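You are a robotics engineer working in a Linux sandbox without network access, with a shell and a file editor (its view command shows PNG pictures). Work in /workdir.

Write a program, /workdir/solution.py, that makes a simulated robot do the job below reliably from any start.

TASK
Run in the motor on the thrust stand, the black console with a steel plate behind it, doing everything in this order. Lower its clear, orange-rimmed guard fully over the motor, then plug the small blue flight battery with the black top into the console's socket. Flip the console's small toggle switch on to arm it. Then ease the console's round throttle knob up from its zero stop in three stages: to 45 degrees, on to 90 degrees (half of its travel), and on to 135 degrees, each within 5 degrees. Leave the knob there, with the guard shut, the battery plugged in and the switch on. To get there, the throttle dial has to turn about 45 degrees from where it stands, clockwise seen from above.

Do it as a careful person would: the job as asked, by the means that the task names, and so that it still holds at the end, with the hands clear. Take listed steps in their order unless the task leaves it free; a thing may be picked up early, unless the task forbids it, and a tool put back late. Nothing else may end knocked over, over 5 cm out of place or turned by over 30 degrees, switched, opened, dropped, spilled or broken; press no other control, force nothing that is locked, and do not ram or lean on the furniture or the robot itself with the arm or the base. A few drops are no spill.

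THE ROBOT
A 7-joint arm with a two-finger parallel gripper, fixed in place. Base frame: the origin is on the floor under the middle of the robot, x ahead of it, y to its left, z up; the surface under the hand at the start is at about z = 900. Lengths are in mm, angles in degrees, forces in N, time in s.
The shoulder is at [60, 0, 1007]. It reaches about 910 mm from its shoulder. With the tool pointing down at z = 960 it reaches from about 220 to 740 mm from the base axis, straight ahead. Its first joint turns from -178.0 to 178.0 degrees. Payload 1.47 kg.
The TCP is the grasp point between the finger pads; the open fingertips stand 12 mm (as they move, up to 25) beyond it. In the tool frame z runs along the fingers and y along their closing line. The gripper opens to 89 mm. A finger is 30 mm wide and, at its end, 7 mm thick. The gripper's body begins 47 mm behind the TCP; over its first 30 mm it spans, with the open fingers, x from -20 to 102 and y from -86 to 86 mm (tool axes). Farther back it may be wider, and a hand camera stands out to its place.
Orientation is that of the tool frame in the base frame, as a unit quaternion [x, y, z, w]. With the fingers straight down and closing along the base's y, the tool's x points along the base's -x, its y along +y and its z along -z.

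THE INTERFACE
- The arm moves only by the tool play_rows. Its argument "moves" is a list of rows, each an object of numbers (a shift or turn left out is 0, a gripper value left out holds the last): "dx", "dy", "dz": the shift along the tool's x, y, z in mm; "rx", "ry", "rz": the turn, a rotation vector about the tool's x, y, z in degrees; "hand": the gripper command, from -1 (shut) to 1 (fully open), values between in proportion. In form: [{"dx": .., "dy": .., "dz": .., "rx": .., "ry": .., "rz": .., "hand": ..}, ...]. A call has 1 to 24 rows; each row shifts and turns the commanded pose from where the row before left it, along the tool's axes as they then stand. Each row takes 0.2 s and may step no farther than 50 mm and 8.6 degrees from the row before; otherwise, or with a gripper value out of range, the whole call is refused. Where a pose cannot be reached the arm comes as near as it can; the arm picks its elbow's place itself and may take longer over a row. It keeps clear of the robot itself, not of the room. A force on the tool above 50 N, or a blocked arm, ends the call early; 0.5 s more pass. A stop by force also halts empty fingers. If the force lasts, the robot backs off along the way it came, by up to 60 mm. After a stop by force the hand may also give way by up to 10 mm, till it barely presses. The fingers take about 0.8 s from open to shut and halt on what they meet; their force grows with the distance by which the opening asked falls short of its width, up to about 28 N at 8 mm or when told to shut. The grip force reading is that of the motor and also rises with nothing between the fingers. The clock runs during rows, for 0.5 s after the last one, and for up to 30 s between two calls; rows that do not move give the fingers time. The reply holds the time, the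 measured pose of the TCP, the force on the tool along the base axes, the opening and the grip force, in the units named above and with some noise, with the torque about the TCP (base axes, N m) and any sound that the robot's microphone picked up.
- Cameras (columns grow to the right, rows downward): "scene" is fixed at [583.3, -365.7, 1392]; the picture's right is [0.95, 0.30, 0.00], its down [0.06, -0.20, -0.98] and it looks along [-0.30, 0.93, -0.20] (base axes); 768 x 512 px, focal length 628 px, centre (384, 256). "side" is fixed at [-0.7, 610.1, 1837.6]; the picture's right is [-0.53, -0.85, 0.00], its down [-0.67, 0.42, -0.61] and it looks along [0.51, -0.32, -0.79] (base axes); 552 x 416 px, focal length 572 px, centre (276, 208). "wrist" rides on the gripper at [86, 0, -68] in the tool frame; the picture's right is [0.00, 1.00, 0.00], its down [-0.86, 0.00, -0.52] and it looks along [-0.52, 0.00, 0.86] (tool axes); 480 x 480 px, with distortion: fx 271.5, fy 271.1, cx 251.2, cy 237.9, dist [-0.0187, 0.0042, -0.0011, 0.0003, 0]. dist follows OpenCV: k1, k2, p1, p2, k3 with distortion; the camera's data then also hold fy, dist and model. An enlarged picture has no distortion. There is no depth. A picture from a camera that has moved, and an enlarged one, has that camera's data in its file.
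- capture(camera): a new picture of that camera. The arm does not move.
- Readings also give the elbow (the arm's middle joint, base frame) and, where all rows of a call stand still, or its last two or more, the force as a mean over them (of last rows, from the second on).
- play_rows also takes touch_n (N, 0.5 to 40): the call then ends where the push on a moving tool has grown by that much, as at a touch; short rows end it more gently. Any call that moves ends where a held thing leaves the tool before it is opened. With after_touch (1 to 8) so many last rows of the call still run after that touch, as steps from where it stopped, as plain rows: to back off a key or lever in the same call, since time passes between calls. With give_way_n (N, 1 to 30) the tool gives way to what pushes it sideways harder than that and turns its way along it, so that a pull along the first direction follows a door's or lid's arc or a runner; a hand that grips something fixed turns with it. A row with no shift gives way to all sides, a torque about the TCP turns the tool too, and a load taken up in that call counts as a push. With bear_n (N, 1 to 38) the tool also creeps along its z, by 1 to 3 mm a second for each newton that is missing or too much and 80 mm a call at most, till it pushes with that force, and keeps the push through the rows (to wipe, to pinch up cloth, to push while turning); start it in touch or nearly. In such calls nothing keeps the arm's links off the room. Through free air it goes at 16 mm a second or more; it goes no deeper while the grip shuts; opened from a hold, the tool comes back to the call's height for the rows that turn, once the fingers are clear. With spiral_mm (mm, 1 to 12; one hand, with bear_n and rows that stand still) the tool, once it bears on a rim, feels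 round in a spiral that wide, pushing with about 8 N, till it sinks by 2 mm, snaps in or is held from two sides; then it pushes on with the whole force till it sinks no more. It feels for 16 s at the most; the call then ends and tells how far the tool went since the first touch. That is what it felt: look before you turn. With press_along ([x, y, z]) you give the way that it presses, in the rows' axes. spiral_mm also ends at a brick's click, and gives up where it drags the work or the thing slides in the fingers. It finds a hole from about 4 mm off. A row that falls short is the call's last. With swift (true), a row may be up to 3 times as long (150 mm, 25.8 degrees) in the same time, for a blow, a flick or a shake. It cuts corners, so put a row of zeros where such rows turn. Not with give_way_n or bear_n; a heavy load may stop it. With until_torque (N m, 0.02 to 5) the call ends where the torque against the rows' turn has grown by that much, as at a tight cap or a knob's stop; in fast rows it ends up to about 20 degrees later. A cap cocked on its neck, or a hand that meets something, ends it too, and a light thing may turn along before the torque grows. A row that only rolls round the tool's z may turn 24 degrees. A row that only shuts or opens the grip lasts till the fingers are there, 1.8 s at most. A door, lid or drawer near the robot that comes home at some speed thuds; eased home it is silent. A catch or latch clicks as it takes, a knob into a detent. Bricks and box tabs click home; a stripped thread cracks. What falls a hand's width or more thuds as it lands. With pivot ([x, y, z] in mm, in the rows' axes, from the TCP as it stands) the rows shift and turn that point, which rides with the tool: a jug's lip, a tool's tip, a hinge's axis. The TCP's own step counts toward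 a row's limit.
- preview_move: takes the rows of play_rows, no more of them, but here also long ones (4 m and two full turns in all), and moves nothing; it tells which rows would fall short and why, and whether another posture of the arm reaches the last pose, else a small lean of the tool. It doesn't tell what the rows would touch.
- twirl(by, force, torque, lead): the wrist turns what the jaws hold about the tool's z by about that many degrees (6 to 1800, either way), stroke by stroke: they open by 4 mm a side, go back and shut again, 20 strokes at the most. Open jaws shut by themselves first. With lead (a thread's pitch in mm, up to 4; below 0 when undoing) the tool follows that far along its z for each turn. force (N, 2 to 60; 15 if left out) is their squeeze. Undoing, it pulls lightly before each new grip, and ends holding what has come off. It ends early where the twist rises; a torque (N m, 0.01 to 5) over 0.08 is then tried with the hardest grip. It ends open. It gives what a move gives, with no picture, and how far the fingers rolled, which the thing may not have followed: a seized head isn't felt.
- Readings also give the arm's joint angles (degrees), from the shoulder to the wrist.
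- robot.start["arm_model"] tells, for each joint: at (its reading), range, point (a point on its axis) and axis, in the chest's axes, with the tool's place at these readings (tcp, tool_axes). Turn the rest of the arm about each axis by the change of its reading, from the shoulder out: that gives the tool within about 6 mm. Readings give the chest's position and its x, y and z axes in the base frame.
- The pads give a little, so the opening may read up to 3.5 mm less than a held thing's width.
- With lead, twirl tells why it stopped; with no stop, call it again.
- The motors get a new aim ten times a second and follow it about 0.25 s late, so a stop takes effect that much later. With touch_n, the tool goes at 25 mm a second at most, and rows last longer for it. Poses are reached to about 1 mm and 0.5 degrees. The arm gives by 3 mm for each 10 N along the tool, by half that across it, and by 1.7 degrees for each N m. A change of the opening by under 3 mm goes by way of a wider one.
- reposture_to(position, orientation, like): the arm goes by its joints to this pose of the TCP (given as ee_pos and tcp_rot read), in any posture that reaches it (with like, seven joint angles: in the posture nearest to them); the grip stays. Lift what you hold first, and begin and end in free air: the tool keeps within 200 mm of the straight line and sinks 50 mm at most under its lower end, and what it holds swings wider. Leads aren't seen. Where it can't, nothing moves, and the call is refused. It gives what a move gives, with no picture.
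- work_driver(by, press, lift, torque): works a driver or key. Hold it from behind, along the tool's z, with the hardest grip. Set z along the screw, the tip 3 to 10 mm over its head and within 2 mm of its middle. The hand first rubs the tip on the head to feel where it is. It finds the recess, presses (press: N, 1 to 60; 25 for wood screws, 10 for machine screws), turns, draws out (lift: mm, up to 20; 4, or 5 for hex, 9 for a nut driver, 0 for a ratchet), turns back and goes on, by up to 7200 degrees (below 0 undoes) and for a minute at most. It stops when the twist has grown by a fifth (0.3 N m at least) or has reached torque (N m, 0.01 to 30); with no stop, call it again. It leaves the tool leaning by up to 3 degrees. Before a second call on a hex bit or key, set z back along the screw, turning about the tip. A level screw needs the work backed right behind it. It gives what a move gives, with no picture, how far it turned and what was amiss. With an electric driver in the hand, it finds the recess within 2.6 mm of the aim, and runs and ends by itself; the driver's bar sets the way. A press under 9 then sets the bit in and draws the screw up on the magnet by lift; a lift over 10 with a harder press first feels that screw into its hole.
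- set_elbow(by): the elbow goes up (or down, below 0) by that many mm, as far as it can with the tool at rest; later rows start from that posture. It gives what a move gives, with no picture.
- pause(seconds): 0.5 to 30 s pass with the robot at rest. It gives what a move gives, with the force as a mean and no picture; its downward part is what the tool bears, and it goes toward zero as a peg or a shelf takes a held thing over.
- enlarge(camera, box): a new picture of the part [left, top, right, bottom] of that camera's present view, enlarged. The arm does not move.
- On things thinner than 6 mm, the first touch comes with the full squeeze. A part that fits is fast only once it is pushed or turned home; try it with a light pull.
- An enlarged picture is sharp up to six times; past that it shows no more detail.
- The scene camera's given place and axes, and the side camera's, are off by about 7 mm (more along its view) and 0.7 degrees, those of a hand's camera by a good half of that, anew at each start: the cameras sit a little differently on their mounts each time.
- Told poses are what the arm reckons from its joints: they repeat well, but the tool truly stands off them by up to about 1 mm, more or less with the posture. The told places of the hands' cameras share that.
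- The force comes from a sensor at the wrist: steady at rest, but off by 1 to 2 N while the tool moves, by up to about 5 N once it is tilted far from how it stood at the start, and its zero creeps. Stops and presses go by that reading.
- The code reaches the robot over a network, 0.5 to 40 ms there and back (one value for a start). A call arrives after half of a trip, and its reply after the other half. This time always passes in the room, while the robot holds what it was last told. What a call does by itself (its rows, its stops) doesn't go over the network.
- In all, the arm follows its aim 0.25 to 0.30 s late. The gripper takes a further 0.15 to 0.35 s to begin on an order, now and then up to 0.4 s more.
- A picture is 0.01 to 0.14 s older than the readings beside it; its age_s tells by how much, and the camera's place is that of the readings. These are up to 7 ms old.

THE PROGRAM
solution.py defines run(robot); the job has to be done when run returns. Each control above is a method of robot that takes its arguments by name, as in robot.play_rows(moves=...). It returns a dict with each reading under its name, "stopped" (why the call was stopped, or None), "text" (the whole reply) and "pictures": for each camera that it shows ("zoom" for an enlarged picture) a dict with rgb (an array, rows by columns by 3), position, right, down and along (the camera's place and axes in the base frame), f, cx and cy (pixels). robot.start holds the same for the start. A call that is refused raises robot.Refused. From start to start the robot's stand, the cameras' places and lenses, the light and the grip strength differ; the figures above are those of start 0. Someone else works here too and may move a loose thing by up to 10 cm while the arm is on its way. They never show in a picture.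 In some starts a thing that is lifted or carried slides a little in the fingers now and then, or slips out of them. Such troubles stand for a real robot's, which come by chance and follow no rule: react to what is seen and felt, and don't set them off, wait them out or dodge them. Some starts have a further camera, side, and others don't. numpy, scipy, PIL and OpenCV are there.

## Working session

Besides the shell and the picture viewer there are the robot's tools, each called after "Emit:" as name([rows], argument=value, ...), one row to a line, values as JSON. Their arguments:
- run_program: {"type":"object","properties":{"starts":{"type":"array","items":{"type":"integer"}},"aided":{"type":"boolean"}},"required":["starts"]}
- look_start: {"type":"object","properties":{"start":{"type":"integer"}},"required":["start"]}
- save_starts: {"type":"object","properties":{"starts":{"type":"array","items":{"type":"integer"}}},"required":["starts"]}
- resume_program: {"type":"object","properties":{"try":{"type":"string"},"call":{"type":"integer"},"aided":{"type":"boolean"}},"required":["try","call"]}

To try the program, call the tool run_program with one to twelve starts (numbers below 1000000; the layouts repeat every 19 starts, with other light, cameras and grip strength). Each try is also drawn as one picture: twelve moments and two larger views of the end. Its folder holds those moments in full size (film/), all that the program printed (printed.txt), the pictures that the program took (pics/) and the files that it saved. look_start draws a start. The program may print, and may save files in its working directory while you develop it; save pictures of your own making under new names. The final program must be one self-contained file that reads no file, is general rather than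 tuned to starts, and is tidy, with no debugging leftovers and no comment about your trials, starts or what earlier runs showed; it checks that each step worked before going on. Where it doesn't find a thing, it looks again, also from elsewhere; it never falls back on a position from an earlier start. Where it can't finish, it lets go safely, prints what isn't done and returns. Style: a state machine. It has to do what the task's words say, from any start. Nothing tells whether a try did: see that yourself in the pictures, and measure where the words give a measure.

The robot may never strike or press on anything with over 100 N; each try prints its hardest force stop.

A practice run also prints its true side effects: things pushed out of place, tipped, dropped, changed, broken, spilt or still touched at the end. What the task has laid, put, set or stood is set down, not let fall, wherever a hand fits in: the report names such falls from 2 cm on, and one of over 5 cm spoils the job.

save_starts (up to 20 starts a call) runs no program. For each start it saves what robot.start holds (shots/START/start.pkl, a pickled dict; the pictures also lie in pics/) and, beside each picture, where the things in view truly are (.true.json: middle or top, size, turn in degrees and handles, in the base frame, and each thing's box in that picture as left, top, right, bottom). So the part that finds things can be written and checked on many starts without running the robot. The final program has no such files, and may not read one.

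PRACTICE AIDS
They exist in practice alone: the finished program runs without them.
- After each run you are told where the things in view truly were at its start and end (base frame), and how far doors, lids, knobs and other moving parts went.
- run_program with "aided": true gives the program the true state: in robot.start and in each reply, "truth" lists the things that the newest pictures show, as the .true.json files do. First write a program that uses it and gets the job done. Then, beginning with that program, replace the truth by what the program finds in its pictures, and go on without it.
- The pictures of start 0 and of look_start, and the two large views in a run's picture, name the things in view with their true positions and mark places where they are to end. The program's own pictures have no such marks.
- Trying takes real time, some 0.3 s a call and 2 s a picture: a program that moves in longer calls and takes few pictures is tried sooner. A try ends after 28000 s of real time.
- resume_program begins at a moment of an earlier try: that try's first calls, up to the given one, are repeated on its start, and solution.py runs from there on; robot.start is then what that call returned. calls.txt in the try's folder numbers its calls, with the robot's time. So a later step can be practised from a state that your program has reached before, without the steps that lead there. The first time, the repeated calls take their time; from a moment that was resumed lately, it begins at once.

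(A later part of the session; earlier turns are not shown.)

```bash
cd /workdir && cat src/f_job.py
```

```text
# ---------------------------------------------------------------- the job

class Job:
    """Each state is a method that does one step and returns the next state. Every step is checked
    by a look with the hand clear, and done again where it didn't hold."""

    MOST_TRIES = 6

    def __init__(self, robot):
        self.robot = robot
        self.arm = Arm(robot)
        self.mount = np.zeros(7)
        self.lens = View(robot.start["pictures"]["wrist"])
        self.lens_in_tool = self.arm.pose.inverse() * self.lens.told
        self.tries = collections.Counter()
        self.stand = None
        self.surveyed = False
        self.tangled = False
        self.guard = None
        self.display = None
        self.battery = None
        self.hold = None
        self.socket = SOCKET
        self.probes = []
        self.free_spots = []
        self.balked = collections.Counter()
        self.stages = list(THROTTLE_STAGES)

    def run(self):
        state = self.find_stand
        while state:
            try:
                state = state()
            except (Setback, self.robot.Refused) as setback:
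                print(f"{state.__name__}: {setback}")
                state = self.back_off if self.attempt("recover", 12) else self.give_up

    def attempt(self, step, most=MOST_TRIES):
        """Count a try at a step, and tell whether it is still allowed."""
        self.tries[step] += 1
        return self.tries[step] <= most

    # ---- places and pictures

    def at(self, point, spin=-90.0, pitch=0.0):
        """A tool pose given in the stand's frame."""
        return self.stand * Pose(point, hand_axes(spin, pitch))

    def local(self, place):
        """A pose or a point of the base frame in the stand's frame."""
        return self.stand.inverse() * place if isinstance(place, Pose) else self.stand.inverse()(place)

    def look(self, points=None):
        """A hand-camera view, enlarged around points of the base frame if they are given."""
        if points is None:
            return View(self.robot.capture(camera="wrist")["pictures"]["wrist"], self.mount)
        self.lens.told = self.arm.pose * self.lens_in_tool
        self.lens.remount(self.mount)
        pixels = self.lens.project(points)
        side = int(np.clip(np.ptp(pixels, axis=0).max() + 20, 80, self.lens.size.min()))
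        corner = np.clip((pixels.min(0) + pixels.max(0) - side) / 2, 0, self.lens.size - side)
        box = [int(value) for value in (*corner, *(corner + side))]
        return View(self.robot.enlarge(camera="wrist", box=box)["pictures"]["zoom"], self.mount)

    def look_at_panel(self):
        middle, half = np.array([*PANEL[:2], PANEL_Z]), np.array([*PANEL[2:], 0.0])
        return self.look(self.stand(corners((middle - half, middle + half))))

    # ---- finding the stand

    def find_stand(self):
        """Search every camera's picture for the console, looking round the bench if need be."""
        self.surveyed = False
        if not self.attempt("find the stand"):
            return self.give_up
        for heading in (None, 0.0, -45.0, -90.0, 45.0, 90.0):
            if heading is not None:
                outward = Pose([*SHOULDER[:2], BENCH_Z], turn(Z, heading - 90.0))
                self.arm.reposture(outward * Pose([0, 330, 460], hand_axes(-60.0, 25.0)))
            views = [View(self.robot.capture(camera=camera)["pictures"][camera])
                     for camera in self.robot.start["pictures"]]
            score, stand = max(map(search_console, views), key=lambda match: match[0])
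            if score > CONSOLE_MATCH:
                self.stand = stand
                return self.survey_stand
        return self.give_up

    def survey_stand(self):
        """Measure the stand's place and the hand camera's mount from all round the console."""
        self.arm.reposture(self.at([0, -320, 370]))
        score, stand = align_panel(self.look(), self.stand, 80.0)
        if score < CONSOLE_MATCH:
            return self.find_stand
        self.stand = stand
        distance = 300.0 + 10.0 * self.tries["find the stand"]
        views = []
        for spin, pitch in ((-30, 20), (-100, 35), (-160, 25), (-220, 25), (-280, 20)):
            pose = looking_at([*PANEL[:2], PANEL_Z], hand_axes(spin, pitch), distance)
            self.arm.move(self.stand * pose)
            views.append(self.look_at_panel())
        fit = calibrate(views, self.stand)
        if fit is None:
            return self.find_stand
        self.stand, self.mount = fit
        self.surveyed = True
        return self.inspect

    def inspect(self):
        """Look over the stand with the hand clear, and go on with the first step not done."""
        overview = self.at([0, -260, 355], -90.0, 45.0)
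        if self.tangled:
            self.arm.reposture(overview)
            self.tangled = False
        self.arm.travel(overview, opening=FULL_OPENING)
        self.arm.raise_elbow()
        view = self.look()
        score, stand = align_panel(view, self.stand, 110.0)
        moved = score > CONSOLE_MATCH and np.linalg.norm(self.local(stand).origin) > 8.0
        self.guard = guard_angle(view, self.stand)
        print("inspect", score, self.local(stand).origin, self.guard)  # DEV
        if moved or self.guard is None:
            return self.find_stand
        self.display = display_state(self.look_at_panel(), self.stand)
        print("display", self.display)  # DEV
        if self.guard > GUARD_SHUT:
            return self.lower_guard
        if self.display == "dark":
            return self.find_battery
        if self.display == "safe":
            return self.arm_switch
        if self.stages:
            return self.turn_knob
        print("Done: guard shut, battery plugged in, switch on, throttle run up.")
        return None

    # ---- the guard

    def on_handle(self, angle, back=0.0):
        """The tool's pose on the handle with the guard at an angle, or some way back from it."""
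        axes = hand_axes(-90.0, 30.0 + angle / 4.0)
        bar = guard_frame(angle)(HANDLE_FROM_HINGE)
        return self.stand * Pose(bar - (12.0 + back) * axes[:, 2], axes)

    def lower_guard(self):
        """Take the guard by its handle and ease it down along its arc."""
        if not self.attempt("lower the guard"):
            return self.give_up
        arm, slow_from = self.arm, min(self.guard, 5.0)
        arm.move(self.on_handle(self.guard, 50.0), opening=36.0)
        arm.move(self.on_handle(self.guard), speed=25.0, touch_n=8.0)
        if not 3.0 < arm.grip(0.0) < 16.0:
            raise Setback("the fingers missed the handle")
        stopped = arm.follow(map(self.on_handle, np.arange(self.guard, slow_from, -1.5)), speed=40.0)
        if stopped:
            raise Setback(stopped)
        arm.follow(map(self.on_handle, np.arange(slow_from, -2.0, -0.35)), speed=10.0, touch_n=6.0)
        arm.grip(22.0)
        arm.move(self.on_handle(0.0, 40.0), speed=60.0)
        return self.inspect

    # ---- the battery

    def find_battery(self):
        """Look for the battery in front of the console, then farther round it."""
        if not self.attempt("find the battery", 12):
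            return self.give_up
        for viewpoint in (([40, -250, 330], -90, 0), ([230, -350, 300], -90, 30),
                          ([150, -260, 280], -180, 0), ([-40, -250, 300], -270, 0),
                          ([-200, -350, 300], -270, 30)):
            with suppress(OutOfReach):
                self.arm.travel(self.at(*viewpoint), opening=FULL_OPENING)
            self.arm.raise_elbow()
            for guess in self.battery_guesses(BatteryView(self.look())):
                self.battery = self.examine(guess)
                if self.battery is not None:
                    return self.pick_battery
        raise Setback("the blue battery is nowhere to be seen")

    def floors(self):
        return self.stand.origin[2] + np.array([0.0, PANEL_Z])

    def battery_guesses(self, view):
        """The places where the blue spots of a view suggest the battery, the likeliest first.
        Far from the console it takes a better likeness."""
        guesses = []
        for pixel in view.blue_spots():
            seeds = resting_poses(view.view, pixel, self.floors(), FLAT_RESTS)
            score, pose = search_battery([view], seeds, [3, 3, 1, 1, 1, 6])
            distance = np.linalg.norm(self.local(pose).origin - SOCKET)
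            guesses.append((score - np.interp(distance, (250, 500), (0.4, 0.8)), pose(BODY_MIDDLE)))
        print("guesses", [(round(float(s), 2), self.local(p)) for s, p in guesses])  # DEV
        return [middle for merit, middle in sorted(guesses, key=lambda guess: -guess[0]) if merit > 0]

    def examine(self, middle):
        """Look at a place from two sides, and from two more unless the battery plainly stands
        upright there. Returns its pose, or None if it isn't there."""
        views = []
        pitch = np.interp(np.linalg.norm((middle - SHOULDER)[:2]), (550, 650), (0, 20))
        for spins, rests in (((-150.0, -90.0), FLAT_RESTS), ((-220.0, -300.0), ALL_RESTS)):
            for spin in spins:
                axes = self.stand.axes @ hand_axes(spin, pitch)
                with suppress(OutOfReach):
                    self.arm.travel(looking_at(middle, axes, 245.0))
                views.append(BatteryView(self.look(corners((middle - 50.0, middle + 50.0)))))
            score, pose = locate_battery(views, self.floors(), rests)
            print("battery", score, pose and self.local(pose).origin, pose and self.local(pose).axes[:, 2], pose and self.local(pose).axes[:, 1])  # DEV
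            if pose is None or (score > BATTERY_MATCH + 0.1 and pose.tilt() < 3.0):
                break
        return pose if score > BATTERY_MATCH else None

    def choose_grasp(self):
        """Bring the hand over the battery for the best grasp that the arm can make. A kind of
        grasp that has come to nothing gives way to the others."""
        arm, clearing = self.arm, self.stand([130.0, -290.0, 260.0])
        grasps = sorted(plan_grasps(self.local(self.battery)),
                        key=lambda grasp: self.balked[grasp.kind] * (grasp.kind != "straight"))
        for kind, group in itertools.groupby(grasps, lambda grasp: grasp.kind):
            for grasp in itertools.islice(group, 4):
                tool = self.battery * grasp.approach
                near = tool.drawn_back(45.0)
                over = near.at_height(max(near.origin[2], BENCH_Z + 175.0))
                if kind == "straight" and tool.tilt() > 170.0:
                    if abs(wrist_roll(tool)) < 165.0:
                        arm.travel(over, opening=grasp.opening)
                        return grasp
                    continue
                with suppress(OutOfReach, self.robot.Refused):
                    arm.move(Pose(clearing, arm.aim.axes))
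                    arm.reposture(Pose(clearing, tool.axes))
                    if arm.reaches([over, near, tool]):
                        arm.move(over, opening=grasp.opening)
                        return grasp
        raise Setback("the battery lies where the hand can't take it")

    def pick_battery(self):
        """Take the battery, after a last look from close by."""
        arm, grasp = self.arm, self.choose_grasp()
        print("grasp", grasp.kind, grasp.approach.origin, (self.local(self.battery) * grasp.approach).axes[:, 2], grasp.opening, arm.reply["joint angles"])  # DEV
        arm.move((self.battery * grasp.approach).drawn_back(45.0), speed=120.0)
        view = BatteryView(self.look(self.battery(corners(BODY))))
        vertical = abs(self.battery.axes[2]) > 0.7
        spread = np.where(np.r_[vertical, ~vertical], 0.3, 20.0)
        battery = fit_battery([view], self.battery, self.battery, spread)
        print("foot", battery_score([view], battery), view.outline_match(battery), self.local(battery).origin)  # DEV
        if max(battery_score([view], battery), view.outline_match(battery)) < BATTERY_MATCH:
            raise Setback("the battery is no longer where it was")
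        self.balked[grasp.kind] += 1
        tool = battery * grasp.approach
        arm.move(tool.drawn_back(45.0), tool, speed=25.0, touch_n=5.0)
        if abs(arm.grip(0.0) - grasp.width) > 6.0:
            raise Setback("the fingers missed the battery")
        self.balked.clear()
        self.hold = grasp.grip.inverse()
        if battery.tilt() < 3.0 and self.local(battery).origin[2] < 8.0:
            self.free_spots.append(self.local(battery).origin)
        return self.carry_battery if grasp.kind == "straight" else self.set_battery_down

    def set_battery_down(self):
        """Put the held battery on the bench, where the bench is known to be free."""
        arm = self.arm
        spots = self.free_spots[:2] or [self.held_at()(BODY_MIDDLE)]
        ways = ([self.stand * pose for pose in way]
                for way in plan_set_downs(self.local(arm.aim), self.hold, spots))
        way = next(filter(arm.reaches, ways), None)
        if way is None:
            raise Setback("there is no way to put the battery on the bench")
        print("set down", self.local(way[-1]).origin, self.local(way[-1]).axes[:, 2], self.local(way[-1] * self.hold).axes[:, 2])  # DEV
        arm.move(*way[:-1], way[-1].shifted(35.0 * Z), speed=70.0, rate=25.0)
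        self.let_battery_go(45.0)
        self.tries["set the battery down"] = 0
        return self.inspect

    def let_battery_go(self, depth):
        """Lower the held battery till it touches, open the fingers and draw them back."""
        arm = self.arm
        s = arm.follow([arm.aim.shifted(-depth * Z)], speed=12.0, touch_n=3.0)
        print("lowered", s, self.held_at().origin, arm.reply["joint angles"])  # DEV
        self.withdraw()

    def withdraw(self):
        """Open the fingers a little, draw them back and lift the hand, as far as the arm goes."""
        arm = self.arm
        arm.grip(min(arm.width + 14.0, FULL_OPENING))
        self.hold, self.tangled = None, True
        with suppress(OutOfReach):
            arm.move(arm.aim.drawn_back(60.0), speed=60.0)
        arm.rise()

    def holding(self, battery):
        """The tool's pose that puts the held battery at a pose."""
        return battery * self.hold.inverse()

    def held_at(self):
        """The held battery's pose in the stand's frame."""
        return self.local(self.arm.pose * self.hold)

    def see_hold(self):
        """Measure anew how the battery sits in the fingers, where it may have slid or swung.
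        Returns the view."""
        expected = self.arm.pose * self.hold
        view = BatteryView(self.look(np.vstack([
            expected(corners((BODY[0] - [15.0, 15.0, 38.0], BODY[1] + 5.0))),
            self.stand(SOCKET + [[-14.0, 0.0, 0.0], [14.0, 0.0, 0.0]])])))
        slid = [self.arm.pose * Pose([x, 0, z], turn(Y, swing)) * self.hold
                for x in range(-12, 13, 3) for z in range(-15, 37, 3) for swing in range(-20, 21, 4)]
        scores = battery_scores([view], np.array([pose.origin for pose in slid]),
                                np.array([pose.axes for pose in slid]))
        spread = np.array([20, 0.5, 20, 0.5, 20, 0.5])
        fits = [fit_battery([view], pose, expected, spread)
                for pose in (expected, *(slid[k] for k in np.argsort(-scores)[:3]))]
        matches = np.array([view.outline_match(pose) for pose in fits])
        seen = fit_battery([view], fits[np.argmax(matches > matches.max() - 0.05)], expected, spread)
        change = expected.inverse() * seen
        print("hold", matches * 100, battery_score([view], seen), change.origin, turn_between(np.eye(3), change.axes), self.arm.width, self.arm.reply["gripper_force"])  # DEV
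        if self.arm.width < 25.0 or matches.max() < OUTLINE_MATCH:
            raise Setback("the battery is no longer in the fingers")
        self.hold = self.arm.pose.inverse() * seen
        return view.view

    def carry_battery(self):
        """Lift the battery clear of the console and bring it beside the socket. There one picture
        shows both its foot and the contacts, so that the camera's errors cancel."""
        if not self.attempt("carry the battery", 16):
            raise Setback("the battery doesn't get to the socket")
        arm, foot = self.arm, self.held_at()
        over = self.stand * Pose([*SOCKET[:2], CARRY_HEIGHT], np.eye(3))
        beside = self.holding(over).nudged([-24.0, 0, 0, 0, 0, 0])
        with suppress(OutOfReach):
            arm.move(arm.aim.shifted(max(CARRY_HEIGHT - foot.origin[2], 0.0) * Z), speed=80.0)
            if foot.origin[1] > SOCKET[1] + 5.0:
                arm.move(arm.aim.shifted(self.stand.axes[:, 1] * (SOCKET - foot.origin)[1]))
            arm.travel(beside, speed=100.0)
        view = self.see_hold()
        if (np.linalg.norm(arm.pose.origin - beside.origin) > 3.0
                or self.held_at().origin[2] < CARRY_HEIGHT - 12.0):
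            return self.carry_battery
        contacts = marking_middle(view, self.stand, CONTACTS, yellowness)
        print("contacts", contacts - SOCKET if contacts is not None else None)  # DEV
        sighted = contacts is not None and np.linalg.norm(contacts - SOCKET) < 4.0
        self.socket = contacts if sighted else SOCKET
        self.probes = list(SOCKET_PROBES)
        arm.move(self.holding(over), speed=60.0)
        return self.plug_battery

    def press_down(self, point, target):
        """Lower a point of the tool onto a target in the stand's frame. It goes in short steps,
        steered against the arm's sideways give, until a snap, a firm push, or an early hard stop."""
        arm = self.arm
        unloaded, arm.heard = arm.force[2], ""
        for _ in range(18):
            offset = self.local(arm.pose)(point) - target
            push = arm.force[2] - unloaded
            print("  ", offset, self.stand.axes.T @ arm.force, arm.heard)  # DEV
            if "snap" in arm.heard or offset[2] < -5.0 or push > (8.0 if offset[2] > ON_RIM else 24.0):
                break
            step = self.stand.axes @ [*np.clip(-0.8 * offset[:2], -1.0, 1.0), -3.0]
            arm.follow([arm.aim.shifted(step)], speed=20.0)
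        arm.follow([arm.pose], speed=40.0)

    def plug_battery(self):
        """Press the battery into the socket and try it with a light pull. If it isn't fast, it has
        missed the contacts, and is tried again a little to the side."""
        if not self.probes:
            raise Setback("the battery doesn't take in the socket")
        arm, start = self.arm, 21.0
        with suppress(OutOfReach):
            arm.move(arm.aim.shifted((SOCKET[2] + start - self.held_at().origin[2]) * Z), speed=40.0)
        self.see_hold()
        target = self.socket + [*self.probes.pop(0), 0.0]
        arm.move(self.holding(self.stand * Pose(target + start * Z, np.eye(3))), speed=30.0)
        self.press_down(self.hold.origin, target)
        inside = self.held_at().origin[2] - SOCKET[2] < ON_RIM
        fast = arm.follow([arm.aim.shifted(8.0 * Z)], speed=4.0, touch_n=4.0)
        print("pull", inside, fast, self.held_at().origin - target, arm.force)  # DEV
        if not (inside and fast):
            return self.plug_battery
        arm.grip(55.0)
        self.hold = None
        arm.move(arm.aim.shifted(70.0 * Z), speed=60.0)
        return self.check_plug

    def check_plug(self):
        """See how deep the battery stands. A weak grip may have slid before it was home; then the
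        shut fingertips press on its top."""
        arm, seat = self.arm, self.stand * Pose(self.socket, np.eye(3))
        view = BatteryView(self.look(seat(corners(BODY))))
        seen = fit_battery([view], seat, seat, np.array([3, 3, 10, 5, 5, 5]))
        print("seated", view.outline_match(seen), self.local(seen).origin - self.socket)  # DEV
        if view.outline_match(seen) > OUTLINE_MATCH and 2.0 < seat.inverse()(seen.origin)[2] < ON_RIM:
            top = self.socket + [-13.0, 0.0, BODY[1][2]]
            arm.travel(self.at(top + 80.0 * Z), opening=0.0)
            arm.move(self.at(top + (FINGER_REACH + 21.0) * Z), speed=60.0)
            self.press_down((FINGER_REACH + 3.0) * Z, top)
            arm.move(arm.aim.shifted(50.0 * Z), speed=60.0)
        return self.inspect

    # ---- the switch and the knob

    def arm_switch(self):
        """Push the toggle's lever away from the operator with the shut fingertips."""
        if not self.attempt("arm the switch"):
            return self.give_up
        arm = self.arm

        def beside_lever(ahead, height):
            return self.at(SWITCH_PIVOT + [0.0, ahead, height], -90.0, 15.0)

        arm.move(beside_lever(-33.0, 110.0), opening=0.0)
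        arm.move(beside_lever(-33.0, 55.0), speed=80.0)
        arm.move(beside_lever(-33.0, 37.0), speed=25.0, touch_n=5.0)
        s = arm.follow([beside_lever(-4.0, 37.0)], speed=10.0, touch_n=5.0)
        print("switch", s, self.local(arm.pose).origin, arm.heard)  # DEV
        arm.move(beside_lever(-30.0, 46.0), beside_lever(-33.0, 130.0), speed=80.0)
        return self.inspect

    def over_knob(self, height, spin=-35.0):
        return self.at(KNOB_TOP + height * Z, spin)

    def read_knob(self):
        for height, spin in ((70.0, -35.0), (90.0, -80.0), (120.0, -50.0)):
            self.arm.move(self.over_knob(height, spin), opening=44.0)
            view = self.look(self.stand(corners((KNOB_TOP - 14.0, KNOB_TOP + 14.0))))
            angle = knob_angle(view, self.stand)
            print("knob", angle)  # DEV
            if angle is not None:
                return angle
        raise Setback("the knob's pointer can't be made out")

    def turn_knob(self):
        """Ease the knob to the next stage, let go, and read its pointer before going on."""
        arm = self.arm
        if self.local(arm.aim).origin[2] > KNOB_TOP[2] + 140.0:
            arm.move(self.over_knob(140.0), opening=44.0)
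            arm.raise_elbow()
        angle = self.read_knob()
        if abs(angle - self.stages[0]) <= KNOB_TOLERANCE:
            self.stages.pop(0)
            if not self.stages:
                return self.inspect
        if not self.attempt(("turn the knob", self.stages[0])):
            return self.give_up
        arm.move(self.over_knob(35.0))
        arm.move(self.over_knob(12.0), speed=25.0, touch_n=5.0)
        if abs(arm.grip(0.0) - KNOB_WIDTH) > 5.0:
            raise Setback("the fingers missed the knob")
        stopped = arm.follow([arm.aim.nudged([0, 0, 0, 0, 0, self.stages[0] - angle])], rate=15.0)
        if stopped:
            raise Setback(stopped)
        arm.wait(1.0)
        arm.grip(44.0)
        arm.move(arm.aim.shifted(40.0 * Z), speed=80.0)
        return self.turn_knob

    # ---- setbacks

    def has_battery(self):
        return self.hold is not None and self.arm.width > 25.0

    def let_go(self):
        """Get the hand empty and clear. A held battery is first lowered till it touches."""
        if self.has_battery():
            self.let_battery_go(self.local(self.arm.pose).origin[2])
        else:
            self.withdraw()

    def back_off(self):
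        """Put down or let go of what the hand holds, and start again from a look."""
        print("back off", self.stand and self.local(self.arm.pose).origin, self.arm.width, self.arm.heard, self.arm.reply["time_s"])  # DEV
        if self.has_battery() and self.attempt("set the battery down", 3):
            return self.set_battery_down
        self.let_go()
        return self.inspect if self.surveyed else self.find_stand

    def give_up(self):
        with suppress(Setback, self.robot.Refused):
            self.let_go()
        steps = {"lower the guard": self.guard is not None and self.guard <= GUARD_SHUT,
                 "plug in the battery": self.display in ("safe", "armed"),
                 "arm the switch": self.display == "armed",
                 **{f"turn the throttle to {stage:.0f} degrees": stage not in self.stages
                    for stage in THROTTLE_STAGES}}
        print("Not done: " + ", ".join(step for step, done in steps.items() if not done) + ".")


def run(robot):
    Job(robot).run()
```

```bash
cd /workdir && cat src/e_arm.py src/d_grasp.py && cat dev/x_drop.py dev/quiet.py
```

```text
# ---------------------------------------------------------------- the arm

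class Setback(Exception):
    """A step didn't go as it should."""


class OutOfReach(Setback):
    """The arm fell short of a pose."""


def wrist_roll(pose):
    """About where the last joint stands for a tool pose, with the elbow up."""
    return wrap(bearing(pose.origin - SHOULDER) - bearing(pose.axes[:, 0]))


def row_between(start, end):
    change = [*start.inverse()(end.origin), *turn_between(start.axes, end.axes)]
    return dict(zip(("dx", "dy", "dz", "rx", "ry", "rz"), map(float, change)))


class Arm:
    """Moves in the base frame. Rows count from the commanded pose, which is tracked as `aim`."""

    ROW_TIME = 0.2

    def __init__(self, robot):
        self.robot = robot
        self.reply = robot.start
        self.aim = self.pose
        self.readings_in_aim = 1
        self.heard = ""

    @property
    def pose(self):
        return Pose(self.reply["ee_pos"], Rotation.from_quat(self.reply["tcp_rot"]).as_matrix())

    @property
    def width(self):
        return self.reply["width"]

    @property
    def force(self):
        return np.array(self.reply.get("mean force", self.reply["ft_force"]), float)

    def take(self, reply):
        self.reply = reply
        self.heard += str(reply.get("heard", ""))
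        if reply["stopped"]:
            self.aim, self.readings_in_aim = self.pose, 1
            if "left the tool" in reply["stopped"]:
                raise Setback("what the fingers held has slipped out")
        return reply["stopped"]

    def follow(self, poses, speed=200.0, rate=40.0, opening=None, **options):
        """Move through the poses at no more than speed (mm/s) and rate (degrees/s).
        Returns why it stopped early, or None."""
        steps = []
        for pose in poses:
            steps += steps_between(steps[-1] if steps else self.aim, pose,
                                   speed * self.ROW_TIME, rate * self.ROW_TIME)
        for first in range(0, len(steps), 24):
            rows = []
            for step in steps[first:first + 24]:
                rows.append(row_between(self.aim, step))
                self.aim = step
            if opening is not None:
                rows[0]["hand"] = self.hand_for(opening)
            if self.take(self.robot.play_rows(moves=rows, **options)):
                return self.reply["stopped"]
        return None

    def move(self, *poses, **options):
        """Move through free air, and make sure that the tool got there."""
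        stopped = self.follow(poses, **options)
        miss = self.pose.origin - self.aim.origin
        twist = turn_between(self.aim.axes, self.pose.axes)
        if stopped:
            raise Setback(stopped)
        if np.linalg.norm(miss) > 6.0 or np.linalg.norm(twist) > 3.0:
            self.aim, self.readings_in_aim = self.pose, 1
            raise OutOfReach("the arm fell short of a pose")
        self.readings_in_aim += 1
        share = max(1.0 / self.readings_in_aim, 0.15)
        self.aim = Pose(self.aim.origin + share * miss, self.aim.axes @ turn(twist, share))

    def travel(self, pose, **options):
        """Move through free air, spinning the way that the last joint allows."""
        roll = wrist_roll(self.aim) - wrist_roll(pose)
        halfway = Pose((self.aim.origin + pose.origin) / 2, turn(Z, roll / 2) @ self.aim.axes)
        self.move(*([halfway] if abs(roll) > 120.0 else []), pose, **options)

    def rise(self, **options):
        """Lift the hand over the things on the bench, as far as the arm goes."""
        with suppress(OutOfReach):
            self.move(self.aim.at_height(max(self.aim.origin[2], FREE_AIR_Z)), **options)

    def reaches(self, poses):
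        """Whether the arm can go through the poses from where it stands."""
        rows = list(map(row_between, [self.aim, *poses], poses))
        return "fall short" not in self.robot.preview_move(moves=rows)["text"]

    def reposture(self, pose):
        """Go to a pose by the joints, ending with the elbow up and the wrist unwound."""
        like = [bearing(pose.origin - SHOULDER), 0.0, 0.0, 70.0, 0.0, 110.0, wrist_roll(pose)]
        stopped = self.take(self.robot.reposture_to(
            position=pose.origin.tolist(), like=like,
            orientation=Rotation.from_matrix(pose.axes).as_quat().tolist()))
        self.aim, self.readings_in_aim = self.pose, 1
        if stopped:
            raise Setback(stopped)

    def raise_elbow(self):
        self.take(self.robot.set_elbow(by=200.0))

    def hand_for(self, opening):
        return float(np.clip(2.0 * opening / FULL_OPENING - 1.0, -1.0, 1.0))

    def grip(self, opening):
        """Set the fingers to an opening, 0 being the full squeeze. Returns the width reached."""
        self.take(self.robot.play_rows(moves=[{"hand": self.hand_for(opening)}, {}]))
        return self.width

    def wait(self, seconds):
        self.take(self.robot.pause(seconds=seconds))


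# ---------------------------------------------------------------- planning grasps

# The tool's poses are in the battery's frame: `approach` before the squeeze and `grip` after it.
# They differ where the fingers come in askew to keep off the stand.
Grasp = collections.namedtuple("Grasp", "kind approach grip width opening")


def fill(boxes, step):
    """A grid of points through some boxes."""
    return np.array([point for box in boxes for point in itertools.product(
        *(np.linspace(low, high, 2 + int((high - low) / step)) for low, high in zip(*box)))])


HAND_POINTS = fill(HAND_BOXES, 12.0)
BATTERY_POINTS = fill([BODY, KEY], 12.0)


def finger_points(grasp):
    """The room that the fingers sweep as they shut, on an arc that takes them forward."""
    reach = 12.0 + (FINGER_REACH - 12.0) * np.sqrt(1.0 - (grasp.width / FULL_OPENING) ** 2)
    finger = fill([((-15, grasp.width / 2, -15), (15, grasp.opening / 2 + 8, reach))], 8.0)
    return np.vstack([finger, finger * [1, -1, 1]])


def clearance(points):
    """How far points in the stand's frame keep off the bench and the stand."""
    return min(np.linalg.norm(points - np.clip(points, *box), axis=1).min()
               for box in FIXTURES.values())


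def grips():
    """Ways to hold the battery, as (kind, merit, grip). A straight grip serves to plug it in, a
    leaning one to stand it up, and the others to move it to where there is room for that."""
    for spin in (0, -90, -180, -270):
        if spin % 180:
            yield "straight", 200.0 + (spin == -90), Pose(60.0 * Z, hand_axes(spin))
        for lean, depth in itertools.product((-60, -45, -30, 30, 45, 60), (20, 27)):
            grip = Pose(50.0 * Z, hand_axes(spin) @ turn(Y, lean)).drawn_back(depth)
            if grip(HAND_POINTS)[:, 2].min() > 10.0:
                yield "leaning", 100.0 - 0.2 * abs(lean) - 0.5 * depth, grip
        for roll, depth in itertools.product((0, 90, 180, 270), (8, 14, 22)):
            grip = Pose(39.0 * Z, hand_axes(spin) @ turn(Y, 90) @ turn(Z, roll)).drawn_back(depth)
            yield ("lengthwise", -depth, grip) if roll % 180 else ("across", 30.0 - depth, grip)


def plan_grasps(battery):
    """The grasps that fit the battery at a pose in the stand's frame, the best first."""
    outline = np.vstack([corners(BODY), corners(TOP_PLUG)])
    plans = []
    for (kind, merit, grip), skew in itertools.product(grips(), (0, -15, 15, -28, 28)):
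        approach = Pose([0, 0, 0], turn(Z, skew)) * grip
        tool = battery * approach
        slant = 180.0 - tool.tilt()
        if slant > 56.0 or (skew and kind == "straight"):
            continue
        if kind == "lengthwise":
            grip = approach
        opening = np.ptp(outline @ approach.axes[:, 1]) + (26.0 if kind == "straight" else 12.0)
        grasp = Grasp(kind, approach, grip, np.ptp(outline @ grip.axes[:, 1]),
                      min(opening, FULL_OPENING))
        way = [tool, tool.drawn_back(20.0), tool.drawn_back(45.0)]
        room = min(clearance(pose(HAND_POINTS)) for pose in way)
        if room > 3.0 and min(clearance(pose(finger_points(grasp))) for pose in way) > 1.5:
            low_over_clutter = slant > 30.0 and tool.axes[1, 2] < 0.4
            plans.append((merit + 0.6 * min(room, 45.0) - 0.2 * slant - 0.5 * abs(skew)
                          - 85.0 * low_over_clutter, grasp))
    return [grasp for _, grasp in sorted(plans, key=lambda plan: -plan[0])]


def plan_set_downs(tool, hold, spots):
    """The ways, in the stand's frame, to put the held battery on the bench at one of the spots,
    the best first: upright, else with its top toward the operator. Each is a list of tool poses
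    that ends with the battery on the bench."""
    carried = np.vstack([HAND_POINTS, hold(BATTERY_POINTS)])
    lifted = tool.at_height(max(tool.origin[2] + 30.0, 135.0))
    plans = []
    for spot, rest, yaw in itertools.product(spots, FLAT_RESTS, np.arange(0.0, 360.0, 30.0)):
        axes = turn(Z, yaw) @ rest
        battery = Pose([*spot[:2], middle_height(axes)] - axes @ BODY_MIDDLE, axes)
        down = battery * hold.inverse()
        if down.tilt() < 115.0 or clearance(battery.shifted(20.0 * Z)(BATTERY_POINTS)) < 15.0:
            continue
        over = down.at_height(lifted.origin[2])
        way = [lifted, Pose(over.origin, lifted.axes), over, down]
        swept = [pose for leg in zip(way[:2], way[1:3]) for pose in steps_between(*leg, 40.0, 20.0)]
        room = min(*(clearance(pose(carried)) for pose in swept),
                   *(clearance(pose(HAND_POINTS)) for pose in (down, down.drawn_back(60.0))))
        if room > 4.0:
            merit = 200.0 * axes[2, 2] - 60.0 * axes[1, 2] + 30.0 * down.axes[1, 2]
            angle = np.linalg.norm(turn_between(tool.axes, down.axes))
            plans.append((merit + 0.5 * min(room, 45.0) - 0.1 * angle, way))
    return [way for _, way in sorted(plans, key=lambda plan: -plan[0])]




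import os
_carry = Job.carry_battery
def _drop(self):
    if self.tries['dropped']:
        return _carry(self)
    self.tries['dropped'] = 1
    rng = np.random.default_rng(int(self.robot.start['pictures']['wrist']['rgb'].astype(int).sum()) + SEED)
    part = rng.uniform(*PART)
    arm, foot = self.arm, self.held_at()
    arm.move(arm.aim.shifted((60 - foot.origin[2]) * Z), speed=60.0)
    over = self.holding(self.stand * Pose([*SOCKET[:2], 60], np.eye(3))).nudged([-24, 0, 0, 0, 0, 0])
    arm.move(Pose(arm.aim.origin + part * (over.origin - arm.aim.origin), arm.aim.axes), speed=80)
    print('DROP at', part, self.held_at().origin, os.getcwd())
    arm.grip(42.0)
    arm.wait(1.0)
    arm.reply['width'] = 10.0
    raise Setback('dropped by the harness')
Job.carry_battery = _drop
SEED, PART = 1, (0.35, 0.95)


import builtins
np.set_printoptions(precision=1, suppress=True)
_log = open('log.txt', 'w')
def print(*a):
    builtins.print(*[round(x, 2) if isinstance(x, float) else (x[:40] if isinstance(x, str) and x.startswith('stopped') else x) for x in a], file=_log, flush=True)
```

```bash
cd /workdir && cat src/b_view.py src/c_stand.py
```

```text
# ---------------------------------------------------------------- pictures

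class View:
    """A picture with its camera. The mount error is (shift, rotation vector, focal percent)."""

    def __init__(self, picture, mount=np.zeros(7)):
        self.rgb = np.asarray(picture["rgb"], np.float32)[..., :3]
        axes = np.array([picture["right"], picture["down"], picture["along"]], float).T
        self.told = Pose(picture["position"], Rotation.from_matrix(axes).as_matrix())
        self.focal = np.array([picture["f"], picture.get("fy", picture["f"])], float)
        self.centre = np.array([picture["cx"], picture["cy"]], float)
        self.distortion = np.array(picture.get("dist", np.zeros(5)), float)
        self.size = np.array(self.rgb.shape[1::-1])
        self.remount(mount)

    def remount(self, mount):
        self.camera = self.told.nudged(mount)
        self.scale = self.focal * (1.0 + mount[6] / 100.0)

    def project(self, points):
        """Pixels of points in the base frame; far outside the picture for points out of view."""
        local = (np.asarray(points, float) - self.camera.origin) @ self.camera.axes
        flat = np.clip(local[..., :2] / np.maximum(local[..., 2:], 1e-3), -3.0, 3.0)
        if self.distortion.any():
            k1, k2, p1, p2 = self.distortion[:4]
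            r2 = (flat ** 2).sum(-1, keepdims=True)
            flat = (flat * (1.0 + k1 * r2 + k2 * r2 ** 2 + 2.0 * (flat @ [p2, p1])[..., None])
                    + r2 * [p2, p1])
        return flat * self.scale + self.centre

    def on_level(self, pixel, height):
        """The point at that height which a pixel shows."""
        matrix = np.array([[self.scale[0], 0, self.centre[0]], [0, self.scale[1], self.centre[1]],
                           [0, 0, 1.0]])
        flat = cv2.undistortPoints(np.array([[pixel]], float), matrix, self.distortion)[0, 0]
        ray = self.camera.axes @ [flat[0], flat[1], 1.0]
        return self.camera.origin + ray * (height - self.camera.origin[2]) / min(ray[2], -1e-3)

    def pixels_per_mm(self, point):
        return self.scale[0] / max((point - self.camera.origin) @ self.camera.axes[:, 2], 1.0)

    def shows(self, pixels):
        return ((pixels >= 0) & (pixels <= self.size - 1)).all(-1)

    def plan(self, frame, window, height, step):
        """A level window (middle x, middle y, half width, half depth) of a frame as seen from
        straight above: the picture and the x and y of its pixels."""
        xs, ys = np.meshgrid(window[0] + np.arange(-window[2], window[2] + step / 2, step),
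                             window[1] + np.arange(-window[3], window[3] + step / 2, step))
        pixels = self.project(frame(np.dstack([xs, ys, np.full_like(xs, height)])))
        return cv2.remap(self.rgb, pixels.astype(np.float32), None, cv2.INTER_LINEAR), xs, ys


def sample(channel, pixels):
    return map_coordinates(channel, [pixels[..., 1], pixels[..., 0]], order=1, mode="nearest")


def brightness(rgb):
    return rgb.mean(-1)


def yellowness(rgb):
    return (rgb[..., 0] + rgb[..., 1]) / 2 - rgb[..., 2]


def blueness(rgb):
    return rgb[..., 2] - rgb[..., :2].max(-1)


def orangeness(rgb):
    return (rgb[..., 0] - 1.3 * rgb[..., 1] + 0.3 * rgb[..., 2]) / (rgb.sum(-1) + 40.0)


def find_edges(channel, pixels, normals, reach, least_step):
    """Look along each normal for the place where the channel falls most steeply.
    Returns those places and which of them are real edges."""
    offsets = np.arange(-reach - 3.0, reach + 3.01, 0.5)
    profiles = sample(channel, pixels[:, None] + offsets[:, None] * normals[:, None])
    falls = -gaussian_filter1d(profiles, 2.0, axis=1, order=1)
    nearness = 1.0 - 0.5 * (offsets / offsets[-1]) ** 2
    best = (falls * nearness)[:, 6:-6].argmax(1) + 6
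    rows = np.arange(len(pixels))
    before, peak, after = (falls[rows, best + k] for k in (-1, 0, 1))
    fraction = np.clip((after - before) / np.maximum(2 * (2 * peak - before - after), 1e-6), -1, 1)
    found = (profiles[rows, best - 6] - profiles[rows, best + 6] > least_step) & (abs(fraction) < 1)
    return pixels + (offsets[best] + 0.5 * fraction)[:, None] * normals, found


# ---------------------------------------------------------------- seeing the stand

def within(xs, ys, window, margin=0.0):
    return (abs(xs - window[0]) <= window[2] + margin) & (abs(ys - window[1]) <= window[3] + margin)


def panel_pattern(step):
    """How the console's top looks from above: its shade and its yellow tint."""
    xs, ys = np.meshgrid(PANEL[0] + np.arange(-PANEL[2], PANEL[2] + step / 2, step),
                         PANEL[1] + np.arange(-PANEL[3], PANEL[3] + step / 2, step))
    yellow = (within(xs, ys, CONTACTS) + 0.6 * within(xs, ys, TITLE)
              + 0.5 * within(xs, ys, WARNING))
    shade = (yellow - 1.2 * within(xs, ys, DISPLAY) - 0.3 * within(xs, ys, (*SOCKET[:2], 25, 23))
             - 0.3 * within(xs, ys, (*KNOB_TOP[:2], 10, 10))
             + 0.4 * sum(within(xs, ys, word) for word in WORDS))
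    return [cv2.GaussianBlur(layer.astype(np.float32), (0, 0), 1.0) for layer in (shade, yellow)]


def match_panel(view, middle, yaws, reach, step):
    """The best match of the console's top around a point: its score and the stand's frame."""
    pattern = panel_pattern(step)
    best = (-1.0, None)
    for yaw in yaws:
        frame = Pose([middle[0], middle[1], middle[2] - PANEL_Z], turn(Z, yaw))
        rgb, xs, ys = view.plan(frame, (0, 0, reach + PANEL[2], reach + PANEL[3]), PANEL_Z, step)
        rgb = cv2.GaussianBlur(rgb, (0, 0), 0.8)
        level = brightness(rgb) + 20.0
        fits = [cv2.matchTemplate(layer, wanted, cv2.TM_CCOEFF_NORMED)
                for layer, wanted in zip((np.log(level), yellowness(rgb) / level), pattern)]
        unseen = cv2.matchTemplate((level == 20.0).astype(np.float32),
                                   np.ones_like(pattern[0]), cv2.TM_CCORR)
        scores = (2 * fits[0] + fits[1]) / 3 * (unseen < 0.3 * pattern[0].size)
        at = np.unravel_index(scores.argmax(), scores.shape)
        if scores[at] > best[0]:
            origin = frame([xs[at] + PANEL[2] - PANEL[0], ys[at] + PANEL[3] - PANEL[1], 0.0])
            best = (float(scores[at]), Pose(origin, frame.axes))
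    return best


def align_panel(view, stand, reach=25.0):
    """The match of the console's top near where it is expected."""
    yaws = bearing(stand.axes[:, 0]) + np.arange(-6.0, 6.1, 1.0)
    return match_panel(view, stand([*PANEL[:2], PANEL_Z]), yaws, reach, 1.5)


def search_console(view):
    """The match of the console's top anywhere on the bench within the arm's reach."""
    middle = np.array([SHOULDER[0], SHOULDER[1], BENCH_Z + PANEL_Z])
    return align_panel(view, match_panel(view, middle, np.arange(0.0, 360.0, 7.5), 800.0, 4.0)[1])


def marking_middle(view, stand, marking, tint):
    """The middle of a bright marking on the panel, in the stand's frame, or None."""
    window = (marking[0], marking[1], marking[2] + 5.0, marking[3] + 5.0)
    rgb, xs, ys = view.plan(stand, window, PANEL_Z, 0.25)
    values = cv2.GaussianBlur(tint(rgb), (0, 0), 1.5)
    middle = np.array(marking[:2])
    for _ in range(3):
        inside = within(xs, ys, (*middle, *marking[2:]), 2.0)
        low, high = np.percentile(values[inside], [25, 97])
        if high - low < 15.0:
            return None
        weights = ramp((values - low) / (high - low), 0.25, 0.75) * inside
        middle = np.array([(weights * xs).sum(), (weights * ys).sum()]) / weights.sum()
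    return np.array([*middle, PANEL_Z])


def display_corners(view, stand):
    """The display's corners, from its four edges, as pairs (as designed, as seen)."""
    step, half = 0.25, np.array(DISPLAY[2:])
    rgb, xs, ys = view.plan(stand, (*DISPLAY[:2], *(half + 6.0)), PANEL_Z, step)
    darkness = -cv2.GaussianBlur(brightness(rgb), (0, 0), 2.0)
    first = np.array([xs[0, 0], ys[0, 0]])
    lines = {}
    for axis, side in itertools.product((0, 1), (-1, 1)):
        normals = np.tile(np.eye(2)[axis] * side, (24, 1))
        points = DISPLAY[:2] + half * (normals + np.outer(np.linspace(-0.8, 0.8, 24),
                                                          np.eye(2)[1 - axis]))
        pixels, found = find_edges(darkness, (points - first) / step, normals, 12.0, 5.0)
        if found.sum() < 16:
            return []
        points = (pixels[found] * step + first).astype(np.float32)
        dx, dy, x, y = cv2.fitLine(points, cv2.DIST_HUBER, 0.2, 0.01, 0.001).ravel()
        lines[axis, side] = np.cross([x, y, 1.0], [x + dx, y + dy, 1.0])
    pairs = []
    for sides in itertools.product((-1, 1), repeat=2):
        crossing = np.cross(lines[0, sides[0]], lines[1, sides[1]])
        pairs.append(([*(DISPLAY[:2] + half * sides), PANEL_Z],
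                      [*(crossing[:2] / crossing[2]), PANEL_Z]))
    return pairs


def sight_markings(view, stand):
    """The panel's markings that a view shows: their points in the stand's frame, their pixels."""
    pairs = display_corners(view, stand)
    for marking in (CONTACTS, TITLE, *WORDS):
        tint = brightness if marking in WORDS else yellowness
        pairs.append(([*marking[:2], PANEL_Z], marking_middle(view, stand, marking, tint)))
    pairs = np.array([pair for pair in pairs if pair[1] is not None], float).reshape(-1, 2, 3)
    return pairs[:, 0], view.project(stand(pairs[:, 1]))


def calibrate(views, stand):
    """Fit the stand's frame and the hand camera's mount error to several views of the console.
    Returns both, or None if the views don't agree."""
    def unpack(values):
        for view, jitter in zip(views, values[11:].reshape(-1, 6)):
            view.remount(values[4:11] + [*jitter, 0.0])
        return stand.nudged([*values[:3], 0.0, 0.0, values[3]])

    def misses(values):
        frame = unpack(values)
        return [view.project(frame(points)) - pixels
                for view, (points, pixels) in zip(views, sightings)]

    def cost(values, tolerance):
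        errors = np.concatenate(misses(values)).ravel() / tolerance
        return np.concatenate([np.sign(errors) * np.sqrt(4.0 * np.log1p(errors ** 2 / 4.0)),
                               values / spread])

    spread = np.array([100, 100, 10, 10, 5, 5, 5, 1, 1, 1, 0.4]
                      + [0.4, 0.4, 0.4, 0.06, 0.06, 0.06] * len(views))
    values = np.zeros(len(spread))
    sightings = [sight_markings(view, align_panel(view, stand)[1]) for view in views]
    for tolerance in (10.0, 2.0, 0.3):
        values = least_squares(cost, values, args=(tolerance,), x_scale=spread).x
        frame = unpack(values)
        if tolerance == 2.0:
            sightings = [sight_markings(view, frame) for view in views]
    agreeing = [(np.linalg.norm(miss, axis=1) < 1.0).sum() for miss in misses(values)]
    if sum(count >= 6 for count in agreeing) < 4:
        return None
    return unpack(values), values[4:11]


def guard_angle(view, stand):
    """How far the guard stands open, from its orange rim, or None."""
    ends = RIM_CORNER, RIM_CORNER * [-1, 1, 1]
    front = np.linspace(*ends, 40)
    rim = np.vstack([front, *(np.linspace(end, end * [1, 0.3, 1], 12) for end in ends)])
    orange = ramp(orangeness(cv2.GaussianBlur(view.rgb, (0, 0), 1.0)), 0.04, 0.1)
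    angles = np.arange(-6.0, 106.0, 0.1)
    pixels = view.project(np.array([(stand * guard_frame(angle))(rim) for angle in angles]))
    hits = sample(orange, pixels) * view.shows(pixels)
    scores = hits[:, :len(front)].mean(1)
    best = (scores + hits[:, len(front):].mean(1)).argmax()
    if scores[best] < 0.5:
        return None
    weights = ramp(scores / scores[best], 0.4, 0.7) * (abs(angles - angles[best]) < 4.0)
    return float(weights @ angles / weights.sum())


def display_state(view, stand):
    """What the display tells: "dark" without power, the wide word "safe", or the short reading
    of the thrust when "armed"."""
    rgb, xs, _ = view.plan(stand, (*DISPLAY[:2], DISPLAY[2] - 2.0, DISPLAY[3] - 2.0), PANEL_Z, 0.5)
    red = cv2.GaussianBlur(rgb[..., 0], (0, 0), 1.0)
    lit = red > np.percentile(red, 20) + 90.0
    if lit.mean() < 0.03:
        return "dark"
    return "safe" if np.ptp(np.percentile(xs[lit], [2, 98])) > 45.0 else "armed"


def knob_angle(view, stand):
    """How far the knob's white pointer is turned clockwise from its zero stop, or None."""
    step = 0.1
    rgb, xs, ys = view.plan(stand, (*KNOB_TOP[:2], 12.0, 12.0), KNOB_TOP[2], step)
    level = cv2.GaussianBlur(brightness(rgb), (0, 0), 1.5)
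    top = np.hypot(xs - KNOB_TOP[0], ys - KNOB_TOP[1]) < 10.5
    low, high = np.percentile(level[top], [50, 99])
    count, labels, stats, _ = cv2.connectedComponentsWithStats(
        (top & (level > (low + high) / 2)).astype(np.uint8))
    for label in sorted(range(1, count), key=lambda k: -stats[k, cv2.CC_STAT_AREA]):
        if not 6.0 < stats[label, cv2.CC_STAT_AREA] * step ** 2 < 25.0:
            continue
        points = np.column_stack([xs[labels == label], ys[labels == label]]) - KNOB_TOP[:2]
        spreads, axes = np.linalg.eigh(np.cov(points.T))
        radial = axes[:, 1] @ unit(points.mean(0))
        if spreads[1] > 5.0 * spreads[0] and abs(radial) > 0.75:
            return wrap(90.0 - bearing(axes[:, 1] * np.sign(radial))) + 90.0
    return None
```

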